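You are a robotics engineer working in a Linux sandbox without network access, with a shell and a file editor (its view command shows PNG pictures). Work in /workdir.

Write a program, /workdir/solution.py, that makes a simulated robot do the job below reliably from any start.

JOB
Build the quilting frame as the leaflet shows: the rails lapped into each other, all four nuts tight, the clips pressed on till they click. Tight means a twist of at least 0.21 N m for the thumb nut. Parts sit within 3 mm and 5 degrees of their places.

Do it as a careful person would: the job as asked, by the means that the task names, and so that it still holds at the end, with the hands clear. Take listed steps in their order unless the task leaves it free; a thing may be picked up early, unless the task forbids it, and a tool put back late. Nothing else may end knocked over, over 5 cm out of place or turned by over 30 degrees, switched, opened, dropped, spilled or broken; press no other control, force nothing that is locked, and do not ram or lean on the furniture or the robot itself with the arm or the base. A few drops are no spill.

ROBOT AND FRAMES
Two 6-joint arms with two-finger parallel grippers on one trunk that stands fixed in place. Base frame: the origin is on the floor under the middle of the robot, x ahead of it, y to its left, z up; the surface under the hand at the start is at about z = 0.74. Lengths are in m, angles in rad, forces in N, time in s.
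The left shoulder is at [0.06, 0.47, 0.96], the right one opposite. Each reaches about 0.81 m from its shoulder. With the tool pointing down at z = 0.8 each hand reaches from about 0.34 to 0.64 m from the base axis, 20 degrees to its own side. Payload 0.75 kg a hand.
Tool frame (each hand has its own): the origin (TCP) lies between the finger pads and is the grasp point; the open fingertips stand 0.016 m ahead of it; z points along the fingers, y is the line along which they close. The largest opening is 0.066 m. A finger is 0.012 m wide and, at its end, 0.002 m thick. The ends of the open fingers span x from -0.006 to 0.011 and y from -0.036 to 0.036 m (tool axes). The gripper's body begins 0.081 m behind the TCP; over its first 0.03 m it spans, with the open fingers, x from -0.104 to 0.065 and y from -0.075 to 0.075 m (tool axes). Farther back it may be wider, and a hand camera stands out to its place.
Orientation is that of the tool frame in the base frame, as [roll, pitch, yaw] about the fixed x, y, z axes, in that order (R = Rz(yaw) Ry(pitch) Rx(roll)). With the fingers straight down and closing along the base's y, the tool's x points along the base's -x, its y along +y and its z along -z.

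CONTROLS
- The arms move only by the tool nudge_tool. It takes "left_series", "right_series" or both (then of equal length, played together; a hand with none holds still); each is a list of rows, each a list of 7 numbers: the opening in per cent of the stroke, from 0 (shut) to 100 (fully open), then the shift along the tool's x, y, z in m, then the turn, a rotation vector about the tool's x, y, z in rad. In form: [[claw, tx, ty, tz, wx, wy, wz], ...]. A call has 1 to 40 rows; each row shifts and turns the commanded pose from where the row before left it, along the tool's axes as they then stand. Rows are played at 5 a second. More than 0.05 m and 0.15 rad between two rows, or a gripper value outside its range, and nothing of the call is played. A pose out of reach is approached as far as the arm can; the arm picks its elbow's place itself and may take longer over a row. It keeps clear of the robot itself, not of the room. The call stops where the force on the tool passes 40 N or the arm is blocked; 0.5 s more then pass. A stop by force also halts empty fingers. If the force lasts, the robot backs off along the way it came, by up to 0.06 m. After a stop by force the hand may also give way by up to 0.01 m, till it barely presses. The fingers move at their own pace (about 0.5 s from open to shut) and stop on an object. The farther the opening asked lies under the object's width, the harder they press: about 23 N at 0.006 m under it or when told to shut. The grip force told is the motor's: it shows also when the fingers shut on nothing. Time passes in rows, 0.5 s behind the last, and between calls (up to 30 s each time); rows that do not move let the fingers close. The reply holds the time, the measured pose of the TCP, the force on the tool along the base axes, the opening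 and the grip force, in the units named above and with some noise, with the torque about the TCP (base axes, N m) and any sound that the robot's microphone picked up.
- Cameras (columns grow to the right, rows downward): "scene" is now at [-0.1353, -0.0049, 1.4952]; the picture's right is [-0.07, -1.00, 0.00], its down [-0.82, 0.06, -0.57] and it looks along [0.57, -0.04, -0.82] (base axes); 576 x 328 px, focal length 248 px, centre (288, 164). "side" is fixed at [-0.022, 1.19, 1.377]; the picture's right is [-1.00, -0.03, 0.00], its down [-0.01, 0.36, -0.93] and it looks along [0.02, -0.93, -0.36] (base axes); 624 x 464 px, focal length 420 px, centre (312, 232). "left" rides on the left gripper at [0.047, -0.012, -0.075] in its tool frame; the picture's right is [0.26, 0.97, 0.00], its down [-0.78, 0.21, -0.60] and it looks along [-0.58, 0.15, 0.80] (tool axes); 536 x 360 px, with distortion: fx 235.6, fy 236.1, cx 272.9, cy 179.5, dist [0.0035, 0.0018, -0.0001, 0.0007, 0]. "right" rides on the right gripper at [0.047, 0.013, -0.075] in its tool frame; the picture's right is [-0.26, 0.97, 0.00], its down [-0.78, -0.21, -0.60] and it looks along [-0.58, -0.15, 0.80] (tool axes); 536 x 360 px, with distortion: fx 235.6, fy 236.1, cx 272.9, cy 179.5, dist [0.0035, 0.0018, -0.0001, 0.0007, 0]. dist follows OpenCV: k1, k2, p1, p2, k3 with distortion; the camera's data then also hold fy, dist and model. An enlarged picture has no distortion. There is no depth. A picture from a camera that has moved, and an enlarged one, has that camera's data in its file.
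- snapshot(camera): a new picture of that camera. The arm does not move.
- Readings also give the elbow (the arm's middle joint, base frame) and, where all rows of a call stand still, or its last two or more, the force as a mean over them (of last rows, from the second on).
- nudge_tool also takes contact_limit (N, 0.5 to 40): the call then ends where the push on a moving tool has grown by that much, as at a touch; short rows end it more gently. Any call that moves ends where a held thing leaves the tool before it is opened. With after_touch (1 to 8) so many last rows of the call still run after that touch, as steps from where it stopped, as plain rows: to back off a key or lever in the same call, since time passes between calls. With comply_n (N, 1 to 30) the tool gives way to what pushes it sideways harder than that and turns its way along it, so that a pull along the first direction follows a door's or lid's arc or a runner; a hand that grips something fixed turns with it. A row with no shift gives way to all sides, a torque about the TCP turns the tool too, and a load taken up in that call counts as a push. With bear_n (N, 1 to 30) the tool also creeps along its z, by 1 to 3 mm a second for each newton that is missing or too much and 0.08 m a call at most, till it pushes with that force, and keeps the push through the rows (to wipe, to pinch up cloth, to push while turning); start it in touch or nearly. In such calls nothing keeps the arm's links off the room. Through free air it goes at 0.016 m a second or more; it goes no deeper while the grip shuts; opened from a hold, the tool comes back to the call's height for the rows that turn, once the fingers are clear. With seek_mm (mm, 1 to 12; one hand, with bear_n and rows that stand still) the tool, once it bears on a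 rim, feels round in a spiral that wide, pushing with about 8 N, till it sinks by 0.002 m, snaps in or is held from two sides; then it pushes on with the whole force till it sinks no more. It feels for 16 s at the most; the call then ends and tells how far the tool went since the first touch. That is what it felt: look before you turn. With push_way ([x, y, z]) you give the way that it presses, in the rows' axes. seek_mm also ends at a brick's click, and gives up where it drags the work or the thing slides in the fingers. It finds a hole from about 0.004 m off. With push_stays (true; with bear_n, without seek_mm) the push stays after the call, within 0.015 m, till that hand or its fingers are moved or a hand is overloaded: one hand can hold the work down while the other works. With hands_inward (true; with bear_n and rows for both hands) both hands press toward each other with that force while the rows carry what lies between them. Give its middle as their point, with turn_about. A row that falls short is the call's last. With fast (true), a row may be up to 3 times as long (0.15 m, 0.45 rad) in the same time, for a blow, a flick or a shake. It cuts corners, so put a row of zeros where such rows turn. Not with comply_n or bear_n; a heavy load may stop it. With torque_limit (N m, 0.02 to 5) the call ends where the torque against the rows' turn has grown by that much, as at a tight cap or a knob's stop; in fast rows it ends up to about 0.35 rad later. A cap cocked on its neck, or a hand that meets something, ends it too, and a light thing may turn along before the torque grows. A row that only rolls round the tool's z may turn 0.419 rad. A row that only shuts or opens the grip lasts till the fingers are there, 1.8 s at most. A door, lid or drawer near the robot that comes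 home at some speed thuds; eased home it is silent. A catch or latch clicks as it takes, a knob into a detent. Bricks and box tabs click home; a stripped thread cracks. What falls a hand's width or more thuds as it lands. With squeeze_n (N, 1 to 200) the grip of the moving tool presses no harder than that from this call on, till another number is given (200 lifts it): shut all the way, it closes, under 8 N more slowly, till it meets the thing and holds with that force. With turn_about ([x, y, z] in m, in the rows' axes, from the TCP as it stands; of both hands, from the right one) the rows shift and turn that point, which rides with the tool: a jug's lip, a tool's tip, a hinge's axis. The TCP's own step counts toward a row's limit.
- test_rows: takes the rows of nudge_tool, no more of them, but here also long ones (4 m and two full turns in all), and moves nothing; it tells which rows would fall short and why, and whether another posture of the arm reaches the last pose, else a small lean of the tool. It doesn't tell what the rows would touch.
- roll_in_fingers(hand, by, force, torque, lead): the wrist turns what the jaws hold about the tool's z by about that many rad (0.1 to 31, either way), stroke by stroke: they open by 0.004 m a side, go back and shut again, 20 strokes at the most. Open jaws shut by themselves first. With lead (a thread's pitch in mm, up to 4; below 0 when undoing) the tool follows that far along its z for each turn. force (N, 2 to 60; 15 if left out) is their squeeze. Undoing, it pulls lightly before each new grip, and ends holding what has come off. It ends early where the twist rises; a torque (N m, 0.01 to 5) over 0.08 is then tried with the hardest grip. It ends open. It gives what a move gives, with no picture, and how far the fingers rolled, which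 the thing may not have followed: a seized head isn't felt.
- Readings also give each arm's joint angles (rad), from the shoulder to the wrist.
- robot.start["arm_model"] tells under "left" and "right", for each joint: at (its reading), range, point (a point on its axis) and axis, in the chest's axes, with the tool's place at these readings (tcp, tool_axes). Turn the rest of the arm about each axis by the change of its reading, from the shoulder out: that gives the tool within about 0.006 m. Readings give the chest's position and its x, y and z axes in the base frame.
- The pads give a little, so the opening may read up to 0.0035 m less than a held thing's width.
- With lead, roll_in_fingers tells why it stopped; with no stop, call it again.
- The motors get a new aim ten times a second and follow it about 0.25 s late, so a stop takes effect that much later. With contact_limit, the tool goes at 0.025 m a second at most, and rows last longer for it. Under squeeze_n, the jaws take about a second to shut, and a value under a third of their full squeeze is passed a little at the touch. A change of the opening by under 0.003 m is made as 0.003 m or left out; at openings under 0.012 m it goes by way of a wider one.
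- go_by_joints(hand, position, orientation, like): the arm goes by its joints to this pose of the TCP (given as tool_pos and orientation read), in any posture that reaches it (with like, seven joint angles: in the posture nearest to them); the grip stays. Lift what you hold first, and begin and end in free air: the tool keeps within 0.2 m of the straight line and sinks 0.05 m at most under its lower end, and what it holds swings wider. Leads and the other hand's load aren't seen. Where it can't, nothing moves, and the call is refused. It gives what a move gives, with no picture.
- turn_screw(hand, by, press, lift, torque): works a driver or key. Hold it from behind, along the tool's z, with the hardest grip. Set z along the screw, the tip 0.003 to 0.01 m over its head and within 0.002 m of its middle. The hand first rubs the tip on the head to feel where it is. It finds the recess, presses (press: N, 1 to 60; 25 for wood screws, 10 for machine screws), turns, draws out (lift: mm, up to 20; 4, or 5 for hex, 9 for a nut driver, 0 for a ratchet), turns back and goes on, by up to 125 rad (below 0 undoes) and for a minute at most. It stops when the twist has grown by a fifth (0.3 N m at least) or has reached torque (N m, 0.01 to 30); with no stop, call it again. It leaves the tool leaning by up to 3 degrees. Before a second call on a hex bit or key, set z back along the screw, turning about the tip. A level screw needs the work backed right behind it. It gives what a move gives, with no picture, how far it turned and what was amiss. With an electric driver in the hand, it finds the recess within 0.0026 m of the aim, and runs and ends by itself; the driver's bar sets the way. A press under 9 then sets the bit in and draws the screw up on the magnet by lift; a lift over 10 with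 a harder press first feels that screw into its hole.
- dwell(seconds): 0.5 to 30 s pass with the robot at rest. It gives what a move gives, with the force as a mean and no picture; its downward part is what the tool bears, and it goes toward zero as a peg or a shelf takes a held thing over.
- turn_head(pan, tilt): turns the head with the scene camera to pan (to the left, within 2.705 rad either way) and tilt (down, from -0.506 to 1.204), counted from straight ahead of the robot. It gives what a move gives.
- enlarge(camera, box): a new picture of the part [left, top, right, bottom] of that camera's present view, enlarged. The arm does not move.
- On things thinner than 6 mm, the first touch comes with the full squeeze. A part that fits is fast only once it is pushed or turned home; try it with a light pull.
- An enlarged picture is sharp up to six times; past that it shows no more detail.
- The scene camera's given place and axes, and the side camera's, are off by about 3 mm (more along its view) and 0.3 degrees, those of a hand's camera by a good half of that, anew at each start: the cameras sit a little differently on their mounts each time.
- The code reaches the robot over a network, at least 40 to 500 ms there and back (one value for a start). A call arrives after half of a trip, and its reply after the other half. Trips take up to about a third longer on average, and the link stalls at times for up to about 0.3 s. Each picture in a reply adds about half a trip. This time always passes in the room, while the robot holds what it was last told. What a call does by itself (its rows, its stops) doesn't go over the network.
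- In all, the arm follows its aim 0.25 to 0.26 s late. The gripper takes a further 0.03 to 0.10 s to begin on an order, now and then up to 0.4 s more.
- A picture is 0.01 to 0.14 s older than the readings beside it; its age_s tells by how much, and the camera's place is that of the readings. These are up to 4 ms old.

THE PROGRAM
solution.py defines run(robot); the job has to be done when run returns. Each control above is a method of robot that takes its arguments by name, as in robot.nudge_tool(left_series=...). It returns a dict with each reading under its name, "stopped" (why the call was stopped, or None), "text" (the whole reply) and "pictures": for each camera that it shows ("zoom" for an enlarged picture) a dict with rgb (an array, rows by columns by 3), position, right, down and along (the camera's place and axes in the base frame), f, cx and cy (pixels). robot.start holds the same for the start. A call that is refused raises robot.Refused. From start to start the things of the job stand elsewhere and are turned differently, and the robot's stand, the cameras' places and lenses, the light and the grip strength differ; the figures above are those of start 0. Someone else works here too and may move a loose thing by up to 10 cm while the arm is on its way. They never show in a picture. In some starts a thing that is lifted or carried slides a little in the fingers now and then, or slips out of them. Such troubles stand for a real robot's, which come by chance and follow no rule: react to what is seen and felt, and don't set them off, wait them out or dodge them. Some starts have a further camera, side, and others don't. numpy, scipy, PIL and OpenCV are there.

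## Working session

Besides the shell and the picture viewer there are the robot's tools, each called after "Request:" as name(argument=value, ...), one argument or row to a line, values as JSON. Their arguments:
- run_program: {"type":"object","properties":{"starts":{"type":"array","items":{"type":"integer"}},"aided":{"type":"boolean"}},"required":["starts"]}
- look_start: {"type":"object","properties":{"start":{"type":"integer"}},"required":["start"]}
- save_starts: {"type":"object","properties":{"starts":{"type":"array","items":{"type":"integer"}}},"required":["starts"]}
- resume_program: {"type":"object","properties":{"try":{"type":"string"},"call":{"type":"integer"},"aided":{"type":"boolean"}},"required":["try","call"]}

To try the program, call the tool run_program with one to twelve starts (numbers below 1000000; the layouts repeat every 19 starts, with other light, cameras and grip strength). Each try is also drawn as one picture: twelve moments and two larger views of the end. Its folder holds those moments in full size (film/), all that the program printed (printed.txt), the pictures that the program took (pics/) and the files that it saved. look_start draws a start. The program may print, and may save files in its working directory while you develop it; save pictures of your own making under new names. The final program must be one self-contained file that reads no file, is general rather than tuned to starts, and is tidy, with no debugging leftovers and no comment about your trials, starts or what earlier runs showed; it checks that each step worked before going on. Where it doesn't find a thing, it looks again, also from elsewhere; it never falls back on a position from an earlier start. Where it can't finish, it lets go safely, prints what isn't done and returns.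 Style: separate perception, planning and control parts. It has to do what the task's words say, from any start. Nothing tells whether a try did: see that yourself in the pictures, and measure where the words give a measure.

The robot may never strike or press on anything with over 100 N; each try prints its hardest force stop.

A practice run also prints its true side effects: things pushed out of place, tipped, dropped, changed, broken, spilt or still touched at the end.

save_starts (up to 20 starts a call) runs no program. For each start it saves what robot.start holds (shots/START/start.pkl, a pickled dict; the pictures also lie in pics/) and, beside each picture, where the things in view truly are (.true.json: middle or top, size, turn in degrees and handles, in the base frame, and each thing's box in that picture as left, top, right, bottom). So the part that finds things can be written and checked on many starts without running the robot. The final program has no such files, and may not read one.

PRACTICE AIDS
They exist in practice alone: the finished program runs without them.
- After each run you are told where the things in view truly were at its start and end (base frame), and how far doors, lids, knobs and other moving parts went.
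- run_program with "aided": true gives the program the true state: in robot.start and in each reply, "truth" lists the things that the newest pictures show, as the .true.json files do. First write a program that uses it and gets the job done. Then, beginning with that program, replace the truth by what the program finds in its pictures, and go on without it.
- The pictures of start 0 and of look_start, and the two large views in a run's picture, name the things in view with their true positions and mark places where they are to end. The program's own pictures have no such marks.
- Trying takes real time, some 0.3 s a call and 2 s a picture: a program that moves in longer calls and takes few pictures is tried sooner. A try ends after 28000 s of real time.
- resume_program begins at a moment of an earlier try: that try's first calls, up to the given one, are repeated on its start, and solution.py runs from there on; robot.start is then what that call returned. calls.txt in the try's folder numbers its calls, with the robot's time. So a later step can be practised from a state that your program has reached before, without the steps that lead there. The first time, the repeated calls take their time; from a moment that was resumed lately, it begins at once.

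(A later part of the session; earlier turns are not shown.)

```bash
cd /workdir && cat src/70_build.py
```

```text
class Builder:
    """Does the job, step by step, and checks each step."""

    PADS = Z * 0.01
    PITCH = 1.25 * MM
    TWIST, LEAST_TWIST = 0.34, 0.27     # N m: what is aimed at, and what will do where the fingers slip first

    def __init__(self, robot):
        self.scene = Scene()
        self.base, self.cameras = self.scene.base, Cameras(robot, self.scene.belief)
        self.arms = {hand: Arm(robot, hand) for hand in self.cameras.hands.values()}
        self.planner = Planner(self.scene, list(self.arms))
        self.steps, self.arm, self.held = leaflet(), None, None
        self.troubles = (Trouble, robot.Refused)

    # ---- Moving about

    def use(self, hand):
        """Makes a hand the working one; the other waits aside."""
        if self.arm is not self.arms[hand]:
            self.park()
            self.arm = self.arms[hand]
            self.arm.restart()

    def park(self):
        if self.arm:
            self.travel(self.planner.lookout(self.arm.hand))
            self.arm = None

    def travel(self, T):
        arm = self.arm
        if not self.held:
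            arm.opening = Arm.STROKE
        self.expect(arm.follow(self.planner.path(arm.hand, arm.aim, arm.hand.posture(T), self.held)))

    def move(self, T, step=0.02):
        self.expect(self.arm.line(T, step))

    def expect(self, arrived):
        if self.held and self.arm.hand.width < 0.004:
            raise Trouble(f"the {self.held.kind.name} has left the fingers")
        if not arrived:
            raise Trouble("the arm was stopped: " + self.arm.reply["stopped"])

    # ---- Looking

    def watch(self, view, *bodies):
        shares = self.scene.track(view, bodies)
        for body in bodies:
            if shares.get(body, 1) < 0.4:
                raise Trouble(f"the {body.kind.name} isn't seen where it should be")

    def look(self, *bodies):
        self.watch(self.cameras.whole(self.arm.hand), *bodies)

    def side_views(self, points):
        """Close-ups of a place from the head and from idle hands."""
        idle = [hand for hand, arm in self.arms.items() if arm is not self.arm]
        return [self.cameras.close_up(owner, points, 0.06) for owner in [self.cameras.head, *idle]]

    def survey(self):
        self.park()
        self.scene.survey(self.cameras.overview())

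    def look_round(self, hand, targets):
        """Looks at places with a hand's camera, which shows both the things there and the arm's errors."""
        self.use(hand)
        for k, target in enumerate(targets):
            vantages = self.planner.vantages(hand, target, 0.31)
            for T in np.roll(vantages, -k, 0)[:3]:
                self.travel(T)
                view, before = self.cameras.whole(hand), self.scene.belief.save()
                if np.median([0, *self.scene.fit(view).values()]) > 0.6:
                    self.scene.search([view])
                    break
                self.scene.belief.restore(before)

    def get_bearings(self):
        for hand in self.arms:
            self.use(hand)
        self.cameras.aim_head((0.45, -0.03, TABLE))
        self.survey()
        if not self.base.known:
            raise Trouble("the base isn't seen")
        for hand in self.arms:
            tray = min((tray.pose()[:3, 3] for tray in self.scene.trays), key=lambda p: size(p - hand.kinematics.shoulder))
            self.look_round(hand, [tray + share * (self.base.middle() - tray) for share in (0.5, 0, 0, 1)])

    # ---- Taking and leaving

    def approach(self, body, hold):
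        """Brings the open fingers round a body, looking again at each stage."""
        arm = self.arm
        self.travel(body.pose() @ hold @ pose(-Z * Planner.APPROACH))
        self.look(body)
        for gap, arm.opening in ((0.055, Arm.STROKE), (0.03, max(GRIPS[body.kind].opening, 0.034))):
            self.move(body.pose() @ hold @ pose(-Z * gap))
            self.look(body)
        T = body.pose() @ hold
        arm.settle(T @ pose(-Z * 0.025), self.PADS, 0.0012, 4)
        self.move(T @ pose(-Z * MM), 0.006)
        if size(apply(arm.hand.pose(), self.PADS) - apply(T, self.PADS)) > 0.006 or arm.settle(T, self.PADS, MM, 3) > 0.003:
            self.planner.failures.append(T)
            raise Trouble(f"the fingers don't get round the {body.kind.name}")

    def close_on(self, body, squeeze=200):
        if abs(self.arm.grip(0, squeeze_n=squeeze) + MM - GRIPS[body.kind].width) > 0.004:
            self.planner.failures.append(self.arm.hand.pose())
            raise Trouble(f"the fingers didn't close on the {body.kind.name}")

    def take(self, body, hold):
        hand = self.arm.hand
        self.approach(body, hold)
        self.close_on(body)
        local = inverse(hand.pose()) @ body.pose()
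        local = turned(local, swing((local @ hold)[:3, 1], Y), self.PADS)
        local = shifted(local, -Y * apply(local @ hold, self.PADS)[1])
        body.put(hand.pose() @ local, doubt([1, 0.5, 1], [1.5, 2, 1]), hand)
        self.held = body

    def pick(self, body, hold):
        self.take(body, hold)
        self.move(shifted(self.arm.hand.pose(), Z * 0.035), 0.007)
        self.look(body)

    def let_go(self, parent=None):
        """Opens the hand and draws it back."""
        arm, body, self.held = self.arm, self.held, None
        if body:
            body.put(body.pose(), doubt([1, 1, 2], 2 * min(1, 0.1 / body.kind.extent[0])), parent)
        arm.grip(min(Arm.STROKE, max(arm.opening, arm.hand.width + 0.014)))
        self.move(arm.hand.pose() @ pose(-Z * 0.045), 0.012)

    def set_down(self, places, fees=0):
        body = self.held
        place = self.planner.placing(self.arm.hand, body, places, 0.04, fees)
        self.travel(shifted(place, Z * 0.025) @ inverse(body.local()))
        self.look_at_load()
        self.move(shifted(place, Z * 0.008) @ inverse(body.local()), 0.008)
        self.arm.settle(shifted(place, Z * 0.006) @ inverse(body.local()), self.PADS, 0.0012, 4)
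        self.move(place @ inverse(body.local()), 0.002)
        self.let_go()
        self.look(body)

    def look_at_load(self, *more):
        """A load may have slid in the fingers on its way."""
        self.held.loosen(doubt([0.8, 0, 0.8], [0, 1.5, 0]))
        self.look(self.held, *more)

    # ---- Bringing the base within reach

    def draw_base_near(self, goal):
        """Slides the base by two studs, one in each hand."""
        holds = dict(zip(self.arms.values(), self.planner.stud_holds(goal)))
        self.park()
        try:
            for self.arm, hold in holds.items():
                self.approach(self.base, hold)
                self.close_on(self.base)
                self.base.loosen(self.base.freedom() / 4)
            start = self.base.pose()
            way = difference(goal, start)
            places = [moved(start, share * way) for share in np.linspace(0, 1 + 0.003 / max(0.05, size(way[:3])), 30)[1:]]
            grips = {arm: inverse(start) @ arm.hand.pose() for arm in holds}
            play({arm: arm.rows(arm.leading([arm.hand.posture(T @ grips[arm]) for T in places])) for arm in holds})
            (a, b), (c, d) = zip(*[(apply(start @ grips[arm], self.PADS), apply(arm.hand.pose(), self.PADS)) for arm in holds])
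            end = turned(start, Z * wrap(heading(d - c) - heading(b - a)), (a + b) / 2)
            self.base.slide(shifted(end, (c + d - a - b) / 2 * [1, 1, 0]))
        finally:
            for self.arm in holds:
                self.let_go()
                self.park()

    # ---- Mounting

    def fetch(self, seat):
        """Gets a part into a hand that can put it on a seat, changing hand or grip on the way if need be."""
        candidates = sorted(self.scene.loose(seat.kind), key=lambda body: self.planner.route(body, seat, True)[0])
        for body in candidates:
            for _ in range(4):
                cost, hand, hold, station = self.planner.route(body, seat)
                if cost == np.inf:
                    break
                self.use(hand)
                self.pick(body, hold)
                if station is None:
                    return
                self.set_down(station)
        raise Trouble(f"no {seat.kind.name} can be brought to its place")

    def over(self, place, rise):
        """The tool's pose that holds the load above a place on the base."""
        return shifted(self.base.pose() @ place, Z * rise) @ inverse(self.held.local())

    def offsets(self, body, place):
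        """How far the bores or ends of a body are from where they belong."""
        return apply(body.pose(), body.kind.marks) - apply(self.base.pose() @ place, body.kind.marks)

    def mount(self, seat):
        arm, body = self.arm, self.held
        place = inverse(self.base.pose()) @ self.planner.placing(arm.hand, body, self.base.pose() @ seat.place, seat.entry + 0.015)
        tops = apply(self.base.pose() @ place, body.kind.marks) + Z * seat.entry
        sight = (self.over(place, 0) @ arm.hand.mount)[:3, 2]
        beyond = unit(sight * [1, 1, 0]) * 0.05 * max(0, -sight[2] - 0.4) * body.kind.round
        self.travel(shifted(self.over(place, seat.entry + 0.022), beyond))
        self.look_at_load(self.base)
        self.watch(self.cameras.close_up(arm.hand, [*tops, body.middle()], 0.025))
        hold = inverse(body.local())
        for _ in range(3):
            self.lower(seat, place)
            self.let_go(self.base)
            if self.inspect(body, seat, place) < seat.rise + 0.002:
                seat.body, seat.place = body, place
                return
            self.take(body, hold)
        raise Trouble(f"the {body.kind.name} doesn't go down")

    def inspect(self, body, seat, place):
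        """Tells how far the highest corner of a body that was let go stands above its place."""
        self.base.loosen(self.base.freedom() / 3)
        views = [self.cameras.whole(self.arm.hand), *self.side_views(apply(self.base.pose() @ place, body.kind.corners))]
        if not self.scene.find_on_base(body, place, [seat.rise, *seat.gates], views):
            body.lose()
            raise Trouble(f"the {body.kind.name} isn't seen at its place")
        rises = apply(body.local(), body.kind.corners)[:, 2] - apply(place, body.kind.corners)[:, 2]
        return rises.mean() if body.kind.round else rises.max()

    def lower(self, seat, place):
        self.arm.clicked = False
        for gate in seat.gates:
            self.pass_gate(place, gate, gate == seat.entry)
        tips = apply(inverse(self.held.local()), hand_cloud(0.024)[0][:4])
        self.move(self.over(place, max(seat.rise, -tips[:, 2].min())), 0.004)
        if seat.push:
            self.arm.press(self.over(place, 0), seat.push)
        seat.clicked |= self.arm.clicked

    def press_home(self, seat):
        """Presses a clip that sits loosely on its rail with the shut fingertips."""
        clip = seat.body
        hand, hold = self.planner.best_hold(clip)
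        self.use(hand)
        top = shifted(hold, Z * (CLIP.height - apply(hold, hand_cloud(0)[0])[:, 2].min()))
        self.travel(shifted(clip.pose() @ top, Z * 0.04))
        self.look(self.base, clip)
        self.arm.grip(0)
        self.move(shifted(clip.pose() @ top, Z * 0.004), 0.008)
        self.arm.settle(shifted(clip.pose() @ top, Z * 0.003), self.PADS, MM, 4)
        self.arm.clicked = False
        self.arm.press(shifted(clip.pose() @ top, -Z * seat.rise), seat.push + 4)
        seat.clicked = self.arm.clicked
        self.move(shifted(hand.pose(), Z * 0.03), 0.008)
        self.arm.grip(Arm.STROKE)
        if self.inspect(clip, seat, seat.place) > MM and not seat.clicked:
            self.planner.failures.append(clip.pose() @ hold)
            raise Trouble("the clip doesn't click on")

    def pass_gate(self, place, gate, aim):
        """Lowers the load past a height at which it may catch; if it does, lifts it a little and aims anew."""
        arm, body = self.arm, self.held

        def caught():
            return self.offsets(body, place)[:, 2].max() > gate - 0.0015

        for attempt in range(8):
            if not caught():
                return
            short = -arm.hand.pose()[:3, 2] * [MM, MM, 0]   # a leaning hand slides forward when it meets something
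            if aim or attempt:
                self.move(shifted(self.over(place, gate + 0.005), short), 0.008)
                self.look_at_load()
                self.scene.fit_all(self.side_views(apply(body.pose(), body.kind.marks)))
                arm.settle(shifted(self.over(place, gate + 0.002), short), apply(body.local(), body.kind.marks), 0.0005)
            self.move(shifted(self.over(place, gate - 0.004), short), 0.002)
            if attempt and body.kind.round and caught():
                arm.seek()
            self.base.loosen(self.base.freedom() / 5)
        if caught():
            raise Trouble(f"the {body.kind.name} doesn't go on")

    # ---- Tightening

    def tighten(self, seat):
        """Runs a nut down stroke by stroke with a light grip, then twists it tight with a hard one."""
        nut = seat.body
        nut.put(self.base.pose() @ pose([*seat.place[:2, 3], nut.local()[2, 3]]), doubt([0.3, 0.3, 0.6], 0.1), self.base)
        hand, arc = self.planner.stroke(nut)
        self.use(hand)
        self.approach(nut, arc[0])
        down, twists = False, []
        for count in range(8 + 480 // len(arc)):
            if down:
                twists.append(self.twist(nut, arc))
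                if twists[-1] > self.TWIST or min(twists[-2:]) > self.LEAST_TWIST and len(twists) > 1:
                    self.let_go()
                    return
            else:
                self.close_on(nut, 14)
                down = not self.arm.follow([hand.posture(shifted(nut.pose() @ T, -Z * MM)) for T in arc[1:]], torque_limit=0.12)
            reached = np.argmax(np.sum((nut.pose() @ arc)[:, :3, 1] * hand.pose()[:3, 1], axis=1))
            self.arm.grip(GRIPS[NUT].opening)
            self.expect(self.arm.follow([hand.posture(nut.pose() @ T) for T in arc[reached::-1]]))
            nut.anchor[2, 3] -= min(self.PITCH * reached / 48, max(0, nut.local()[2, 3] - seat.place[2, 3]))
            nut.loosen(doubt([0, 0, 0.3 + 0.7 * down], 0))
            self.base.loosen(self.base.freedom() / 4)
            self.look(self.base)
            if down or count % 4 == 3:
                self.scene.fit_all(self.side_views(nut.middle()))
                down = down and nut.local()[2, 3] < seat.place[2, 3] + 0.002
            self.arm.settle(nut.pose() @ arc[0], self.PADS, MM, 3)
        raise Trouble("the nut doesn't get tight")

    def twist(self, nut, arc):
        """Turns a nut on in small steps till it is tight; gives the greatest twist beyond the arm's own friction."""
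        arm, twists, greatest = self.arm, [0], 0
        poses = [turned(nut.pose() @ arc[0], -Z * angle * DEG, nut.middle()) for angle in np.arange(3, min(7.5 * (len(arc) - 1), 70), 3)]
        self.move(poses[0])
        idle = arm.twist(nut.middle())
        self.close_on(nut)
        for T in poses[1:]:
            self.move(T)
            twists.append(arm.twist(nut.middle()) - idle)
            greatest = max(greatest, np.mean(twists[-2:]))
            if greatest > self.TWIST:
                break
        return greatest

    # ---- The whole job

    def withdraw(self):
        """Takes the working hand straight out of whatever it is among, with its load if it still has it."""
        arm = self.arm
        arm.restart()
        if self.held and arm.grip(0) < 0.004:
            self.held.lose()
            self.held = None
        if self.held:
            rise = Planner.CLEAR_HEIGHT - 0.015 - self.held.kind.bounds(self.held.pose())[0][2]
            self.move(shifted(arm.hand.pose(), Z * max(0, rise)), 0.005)
        elif arm.hand.pose()[2, 3] < Planner.CLEAR_HEIGHT + 0.01:
            self.let_go()

    def recover(self):
        """Gets the hands clear and empty, and takes stock."""
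        if self.arm:
            self.withdraw()
        self.survey()
        if self.held:
            self.use(self.held.parent)
            self.look_at_load()
            self.set_down(*self.planner.stations(self.held))

    def hunt(self, kind):
        """Looks for a missing part with the hands' cameras, first where it was last."""
        lost = [body for body in self.scene.parts if body.kind is kind and not body.known]
        targets = np.array([(x, y, TABLE) for x in (0.32, 0.5) for y in np.arange(-0.54, 0.55, 0.18)])
        targets = [self.base.middle(), *targets[self.scene.on_table(targets, 0)]]
        for target in sorted(targets, key=lambda p: size(p - lost[0].middle())):
            self.look_round(min(self.arms, key=lambda hand: size(hand.kinematics.shoulder - target)), [target])
            if self.scene.loose(kind):
                return
        raise Trouble(f"a {kind.name} isn't found")

    def persist(self, action, *arguments):
        """Carries out an action, taking stock and beginning it anew after each trouble."""
        for attempt in itertools.count():
            try:
                if attempt:
                    self.recover()
                return action(*arguments)
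            except self.troubles:
                if attempt == 7:
                    raise

    def bring_base_near(self, first_heading):
        for _ in range(3):
            goal = self.planner.work_place(first_heading)
            if goal is None:
                return
            self.draw_base_near(goal)
            self.survey()

    def fill(self, seat):
        if not self.base.known:
            raise Trouble("the base isn't seen")
        if not seat.body:
            if not self.scene.loose(seat.kind):
                self.hunt(seat.kind)
            self.fetch(seat)
            self.mount(seat)
        if seat.kind is NUT:
            self.tighten(seat)
        else:
            if seat.kind is CLIP and not seat.clicked:
                self.press_home(seat)
            seat.body.put(self.base.pose() @ seat.place, doubt([0.6, 0.6, 0.3], 0) + seat.body.swings(seat.place, 0.4), self.base)
        seat.done = True

    def build(self):
        if self.scene.easel is None:
            self.persist(self.get_bearings)
            self.persist(self.bring_base_near, heading(self.base.pose()[:3, 0]))
        for step in self.steps:
            for seat in sorted([seat for seat in step if not seat.done], key=self.planner.ease):
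                self.persist(self.fill, seat)
        self.park()

    def give_up(self, reason):
        for action in (self.recover, lambda: self.held and self.let_go(), self.park):
            with contextlib.suppress(*self.troubles):
                action()
        left = collections.Counter(seat.kind.name for step in self.steps for seat in step if not seat.done)
        print(f"Stopped: {reason}. Not done: " + ", ".join(f"{count} x {name}" for name, count in left.items()))


def run(robot):
    builder = Builder(robot)
    try:
        builder.build()
        print("The frame is built.")
    except builder.troubles as trouble:
        builder.give_up(trouble)
```

```bash
cd /workdir && cat src/00_head.py src/10_kin.py src/20_shapes.py
```

```text
"""Builds the quilting frame: legs, long rails, short rails, washers, thumb nuts, clips."""
import collections
import contextlib
import itertools
import re

import cv2
import numpy as np
from scipy import ndimage
from scipy.linalg import block_diag
from scipy.spatial.transform import Rotation

MM = 0.001
DEG = np.pi / 180
X, Y, Z = np.eye(3)


class Trouble(Exception):
    """A step didn't turn out as planned."""


# ======================================================================================
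# Geometry
# ======================================================================================

def first(items):
    return items[0]


def unit(v):
    return v / np.maximum(np.linalg.norm(v, axis=-1, keepdims=True), 1e-12)


def size(v):
    return float(np.linalg.norm(v))


def wrap(angle, period=2 * np.pi):
    return (angle + period / 2) % period - period / 2


def rotation(vector):
    return cv2.Rodrigues(np.asarray(vector, float))[0]


def rotation_vector(matrix):
    v = np.array([matrix[2, 1] - matrix[1, 2], matrix[0, 2] - matrix[2, 0], matrix[1, 0] - matrix[0, 1]]) / 2
    sine, cosine = size(v), (np.trace(matrix) - 1) / 2
    if cosine < -0.9:
        return Rotation.from_matrix(matrix).as_rotvec()
    return v * np.arctan2(sine, cosine) / max(sine, 1e-12)


def pose(position=(0, 0, 0), axes=np.eye(3)):
    T = np.eye(4)
    T[:3, :3], T[:3, 3] = axes, position
    return T


def inverse(T):
    return pose(-T[:3, :3].T @ T[:3, 3], T[:3, :3].T)


def apply(T, points):
    return np.asarray(points) @ T[:3, :3].T + T[:3, 3]


def shifted(T, offset):
    return pose(T[:3, 3] + offset, T[:3, :3])


def turned(T, vector, about=None):
    """T turned by a rotation vector about a point, by default its own origin."""
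    about = T[:3, 3] if about is None else about
    R = rotation(vector)
    return pose(about + R @ (T[:3, 3] - about), R @ T[:3, :3])


def difference(A, B):
    """The shift and the rotation vector that lead from pose B to pose A."""
    return np.concatenate([A[:3, 3] - B[:3, 3], rotation_vector(A[:3, :3] @ B[:3, :3].T)])


def moved(T, step):
    return pose(T[:3, 3] + step[:3], rotation(step[3:]) @ T[:3, :3])


def heading(v):
    return np.arctan2(v[1], v[0])


def swing(a, b):
    """The shortest rotation vector that takes direction a to direction b."""
    axis = np.cross(a, b)
    return unit(axis) * np.arctan2(size(axis), a @ b)


def box_corners(low, high):
    return np.array(list(itertools.product(*zip(low, high))))


def twists(point, axes=np.eye(3)):
    """Twists, taken at the origin, of shifts along the axes and of turns about them through the point."""
    J = np.zeros((6, 6))
    J[:3, :3], J[3:, 3:] = axes, axes
    J[:3, 3:] = np.cross(point, axes.T).T
    return J


class Kinematics:
    """One arm as its motors know it. Joint angles are counted as on the right arm."""

    def __init__(self, model, chest):
        used = [0, 1, 3, 4, 5, 6]
        points = np.array(model["point"])[used] + chest
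        self.shoulder, elbow, wrist = points[1], points[2], points[4]
        self.upper, self.fore = size(elbow - self.shoulder), size(wrist - elbow)
        self.hand = size(np.array(model["tcp"]) + chest - wrist)
        outward = unit((wrist - self.shoulder) * [1, 1, 0])
        self.lean = np.arctan2((elbow - self.shoulder) @ outward, (elbow - self.shoulder)[2]) - model["at"][1]
        self.low, self.high = np.array(model["range"])[used].T

    def chain(self, q):
        """The tool's pose, and for each joint a point on it and the axes of the link that it turns."""
        axes, R = [], np.eye(3)
        for axis, angle in zip((Z, Y, Y, Z, Y, Z), q + np.array([0, self.lean, -self.lean, 0, 0, 0])):
            R = R @ rotation(axis * angle)
            axes.append(R)
        elbow = self.shoulder + self.upper * axes[1][:, 2]
        wrist = elbow + self.fore * axes[2][:, 2]
        return pose(wrist + self.hand * R[:, 2], R), np.array([self.shoulder] * 2 + [elbow] + [wrist] * 3), axes

    def forward(self, q):
        return self.chain(q)[0]

    def solve(self, T):
        """Joint angles for a pose or a stack of poses; out of reach the elbow comes out straight."""
        R = T[..., :3, :3]
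        wrist = T[..., :3, 3] - self.hand * R[..., 2] - self.shoulder
        span = np.linalg.norm(wrist, axis=-1)
        turn = np.arctan2(wrist[..., 1], wrist[..., 0])
        bend = np.arccos(np.clip((span ** 2 - self.upper ** 2 - self.fore ** 2) / (2 * self.upper * self.fore), -1, 1))
        upper = np.arccos(wrist[..., 2] / span) - np.arctan2(self.fore * np.sin(bend),
                                                            self.upper + self.fore * np.cos(bend))
        c, s, ct, st = np.cos(upper + bend), np.sin(upper + bend), np.cos(turn), np.sin(turn)
        forearm = np.stack([np.stack(row, -1) for row in ((c * ct, c * st, -s), (-st, ct, 0 * c), (s * ct, s * st, c))], -2)
        W = forearm @ R
        return np.stack([turn, upper - self.lean, bend + self.lean, np.arctan2(W[..., 1, 2], W[..., 0, 2]),
                         np.arccos(np.clip(W[..., 2, 2], -1, 1)), np.arctan2(W[..., 2, 1], -W[..., 2, 0])], -1)

    def slack(self, q):
        """How far, in rad, a posture keeps from the joints' ends, a straight elbow and a straight wrist."""
        low, high = self.low + 0.1, self.high - 0.1
        low[2], low[4] = self.lean + 0.25, 0.2
        return np.minimum(q - low, high - q).min(axis=-1)


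# ======================================================================================
# The kit: shapes of its parts, each with its origin in the middle of its underside
# ======================================================================================

# A tone lists the ways in which a surface's log colour may stand out from what lies beside it.
DARK = [[-.33, -.33, -.33]]
ORANGE = [[1, 0, -1]]
TEAL = [[-1, 1, 0]]
BRASS = [[-0.4, 1.5, -1.1], [0.3, 0.4, -1]]
WHITE = [[.33, .33, .33], [-1, 0, 1]]
WOOD = [[1, 0, -1], [.3, .3, .3], [-.15, -.15, -.15]]
STEEL = [[-1, 0, 1], [.15, .15, .15], [-.15, -.15, -.15]]


def rounded(eye, points, tangents, outward, bevel):
    """Outline points of a solid whose edges are rounded, with their tangents and outward normals."""
    normals = unit(np.cross(tangents, points - eye))
    normals *= np.sign(np.sum(normals * outward, axis=1))[:, None]
    return points + bevel * normals, tangents, normals


def spread(length, spacing):
    count = max(1, int(length / spacing))
    return (np.arange(count) + 0.5) / count * length


class Cylinder:
    """An upright cylinder; its measures are given in mm."""

    def __init__(self, radius, bottom, top, tone, bevel=0.5, at=(0, 0)):
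        self.radius, self.bottom, self.top, self.bevel = np.array([radius, bottom, top, bevel]) * MM
        self.at, self.tone = np.array([*at, 0]) * MM, tone
        self.low, self.high = self.at + np.array([[-radius, -radius, bottom], [radius, radius, top]]) * MM

    def outline(self, eye, spacing):
        radius, bottom, top = self.radius - self.bevel, self.bottom + self.bevel, self.top - self.bevel
        facing = heading(eye - self.at)
        half = np.arccos(min(1, radius / max(size((eye - self.at)[:2]), 1e-9)))
        angles = facing + spread(2 * np.pi, min(0.4, spacing / self.radius))
        near = np.abs(wrap(angles - facing)) < half
        upper = near != (eye[2] > top)
        radial = np.stack([np.cos(angles), np.sin(angles), 0 * angles], 1)
        heights, tangents = np.where(upper, top, bottom), np.cross(Z, radial)
        outward = radial + np.where(upper, 1, -1)[:, None] * Z
        if half > 0:
            along = bottom + spread(top - bottom, spacing)
            for angle in (facing - half, facing + half):
                side = np.tile([np.cos(angle), np.sin(angle), 0], (len(along), 1))
                radial, outward = np.vstack([radial, side]), np.vstack([outward, side])
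                heights, tangents = np.append(heights, along), np.vstack([tangents, 0 * side + Z])
        return rounded(eye, self.at + radius * radial + heights[:, None] * Z, tangents, outward, self.bevel)

    def crossing(self, eye, rays):
        """Where each ray from the eye enters, in ray lengths; infinite for a miss."""
        start = (eye - self.at)[:2]
        a, b = np.sum(rays[:, :2] ** 2, axis=1) + 1e-12, rays[:, :2] @ start
        square = b * b - a * (start @ start - self.radius ** 2)
        root = np.sqrt(np.maximum(square, 0))
        ends = (np.array([self.bottom, self.top]) - eye[2]) / (rays[:, 2:] + 1e-12)
        enter, leave = np.maximum((-b - root) / a, ends.min(1)), np.minimum((root - b) / a, ends.max(1))
        return np.where((square > 0) & (enter < leave) & (enter > 0), enter, np.inf)

    def distance(self, points):
        beside = np.linalg.norm(points[..., :2] - self.at[:2], axis=-1) - self.radius
        beyond = np.maximum(self.bottom - points[..., 2], points[..., 2] - self.top)
        return np.hypot(np.maximum(beside, 0), np.maximum(beyond, 0)) + np.minimum(np.maximum(beside, beyond), 0)


class Block:
    """A box between two corners; its measures are given in mm."""

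    def __init__(self, xs, ys, zs, tone, bevel=0.5):
        self.low, self.high = np.sort([xs, ys, zs]).T * MM
        self.bevel, self.tone = bevel * MM, tone

    def outline(self, eye, spacing):
        corners = np.array([self.low + self.bevel, self.high - self.bevel])
        seen = np.array([eye < corners[0], eye > corners[1]])
        edges = [np.zeros((0, 3, 3))]
        for k, a, b in itertools.product(range(3), (0, 1), (0, 1)):
            i, j = (k + 1) % 3, (k + 2) % 3
            if seen[a, i] != seen[b, j]:
                along = corners[0, k] + spread(corners[1, k] - corners[0, k], spacing)
                edge = np.zeros((len(along), 3, 3))
                edge[:, 0, i], edge[:, 0, j], edge[:, 0, k] = corners[a, i], corners[b, j], along
                edge[:, 1, k], edge[:, 2, i], edge[:, 2, j] = 1, 2 * a - 1, 2 * b - 1
                edges.append(edge)
        return rounded(eye, *np.concatenate(edges).transpose(1, 0, 2), self.bevel)

    def crossing(self, eye, rays):
        a, b = [(corner - eye) / (rays + 1e-12) for corner in (self.low + self.bevel / 3, self.high - self.bevel / 3)]
        enter, leave = np.minimum(a, b).max(1), np.maximum(a, b).min(1)
        return np.where((enter < leave) & (enter > 0), enter, np.inf)

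    def distance(self, points):
        beyond = np.maximum(self.low - points, points - self.high)
        return np.linalg.norm(np.maximum(beyond, 0), axis=-1) + np.minimum(beyond.max(axis=-1), 0)


class Bore:
    """The mouth of an upright hole, facing up or down; its measures are given in mm."""

    bevel = 0

    def __init__(self, radius, height, facing=1, at=(0, 0), tone=DARK):
        self.radius, self.at, self.facing, self.tone = radius * MM, np.array([*at, height]) * MM, facing, tone

    def outline(self, eye, spacing):
        angles = spread(2 * np.pi, min(0.5, spacing / self.radius))
        if unit(eye - self.at)[2] * self.facing < 0.2:
            angles = angles[:0]
        radial = np.stack([np.cos(angles), np.sin(angles), 0 * angles], 1)
        return rounded(eye, self.at + self.radius * radial, np.cross(Z, radial), radial, 0)


class Kind:
    """A sort of thing. Its first rest is the right way up; the others are ways in which it may have fallen."""

    def __init__(self, name, materials, hull, solids=(), bores=(), rests=(), reversible=False):
        self.name, self.materials, self.hull = name, materials, hull
        self.solids, self.bores = list(solids) or [hull], list(bores)
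        self.round = isinstance(hull, Cylinder)
        self.extent = np.array([2 * hull.radius] * 2 + [hull.top]) if self.round else hull.high - hull.low
        self.height = self.extent[2]
        self.middle = Z * self.height / 2
        self.marks = np.array([bore.at for bore in bores if bore.facing < 0] or [0 * X] * self.round
                              or [X * self.extent[0] / 2, -X * self.extent[0] / 2])
        self.corners = box_corners(np.min([s.low for s in self.solids], 0), np.max([s.high for s in self.solids], 0))
        self.rests = [rotation(np.multiply(turn, DEG)) for turn in [(0, 0, 0), *rests]]
        spins = [rotation(Z * angle * DEG) for angle in range(0, 360, 10 if self.round else 180)]
        spins += [R @ rotation(Y * np.pi) for R in spins if reversible]
        self.symmetries = np.array([pose(self.middle - R @ self.middle, R) for R in spins])

    def bounds(self, T):
        corners = apply(T, self.corners)
        return corners.min(axis=0), corners.max(axis=0)

    def resting(self, point, yaw, rest=np.eye(3)):
        """The pose of the thing lying in a rest with its middle over a point of a level surface."""
        return pose(point + Z * (np.abs(rest[2]) @ self.extent) / 2, rotation(Z * yaw) @ rest) @ pose(-self.middle)

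    def cloud(self, spacing=0.01):
        """Points on a grid that fills the thing's hull."""
        grid = np.meshgrid(*[np.linspace(-e / 2, e / 2, 2 + int(e / spacing)) for e in self.extent])
        points = np.stack(grid, -1).reshape(-1, 3)
        if self.round:
            points[:, :2] /= np.maximum(1, np.linalg.norm(points[:, :2], axis=1, keepdims=True) / self.hull.radius)
        return points + self.middle


def slab(length, width, height, tone=WOOD, bevel=0.5):
    return Block((-length / 2, length / 2), (-width / 2, width / 2), (0, height), tone, bevel)


def rail_kind(name, hole, lap):
    solids, bores = [slab(2 * hole - 25, 24, 16, bevel=1)], []
    for s in (-1, 1):
        solids += [Block((s * (hole - 12.5), s * (hole + 12.5)), (-12, 12), lap, WOOD, 1),
                   Block((s * (hole + 12.5), s * (hole + 24)), (-12, 12), (0, 16), WOOD, 1)]
        bores += [Bore(5, lap[1], 1, (s * hole, 0)), Bore(5, lap[0], -1, (s * hole, 0))]
    return Kind(name, {"wood": 1, "plate": 0.8, "brass": 0.6, "tray": 0.4}, slab(2 * hole + 48, 24, 16), solids, bores,
                [UPSIDE_DOWN, ON_LEFT, ON_RIGHT])


UPSIDE_DOWN, ON_LEFT, ON_RIGHT, ON_FRONT, ON_BACK = (0, 180, 0), (-90, 0, 0), (90, 0, 0), (0, 90, 0), (0, -90, 0)
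CORNERS = [(110, 75), (-110, 75), (-110, -75), (110, -75)]
BASE = Kind("base", {"plate": 1, "wood": 0.7}, slab(270, 200, 20, ORANGE, 3),
            [Block((-135, 135), (-100, 100), (2, 20), ORANGE, 3.5)] + [Cylinder(4, 20, 114, STEEL, 1.6, at) for at in CORNERS])
LEG = Kind("leg", {"white": 1, "black": 0.6}, Cylinder(12, 0, 60, WHITE, 1), [], [Bore(4.6, 60), Bore(4.6, 0, -1)],
           [ON_FRONT], True)
LONG_RAIL = rail_kind("long rail", 110, (0, 8))
SHORT_RAIL = rail_kind("short rail", 75, (8, 16))
WASHER = Kind("washer", {"black": 1}, Cylinder(12, 0, 5, DARK, 1), reversible=True)
NUT = Kind("thumb nut", {"brass": 1}, Cylinder(13.7, 0, 16, BRASS), [Cylinder(13.6, 5, 16, BRASS, 1.2), Cylinder(8.3, 0, 5, BRASS, 0.3)],
           [Bore(4.2, 16), Bore(4.2, 0, -1)], [UPSIDE_DOWN, ON_FRONT, ON_BACK])
CLIP = Kind("clip", {"teal": 1}, slab(40, 30.6, 17), [Block((-20, 20), (-15.3, 15.3), (14, 17), TEAL, 1.2)]
            + [Block((-20, 20), (s * 12.3, s * 15.3), (0, 15), TEAL) for s in (-1, 1)],
            [], [UPSIDE_DOWN, ON_LEFT, ON_RIGHT, ON_FRONT, ON_BACK])
TRAY = slab(300, 230, 8)
PARTS_TRAY = Kind("parts tray", {"tray": 1, "white": 0.5, "teal": 0.4, "brass": 0.4}, TRAY,
                  [TRAY] + [Cylinder(4, 8, 24, WOOD, at=(x, y)) for x in (-37.5, 112.5) for y in (-81, -27, 27, 81)])
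RAIL_TRAY = Kind("rail tray", {"felt": 1, "wood": 0.2}, slab(286, 206, 8), [slab(300, 220, 8)])
PLATFORM = Kind("platform", None, slab(200, 1400, 100))
EASEL = Kind("easel", None, slab(200, 450, 400))
KIT = {LONG_RAIL: 2, SHORT_RAIL: 2, LEG: 4, CLIP: 4, NUT: 4, WASHER: 4}

TABLE = 0.74
STUDS = np.array([(x, y, 114) for x, y in CORNERS]) * MM
```

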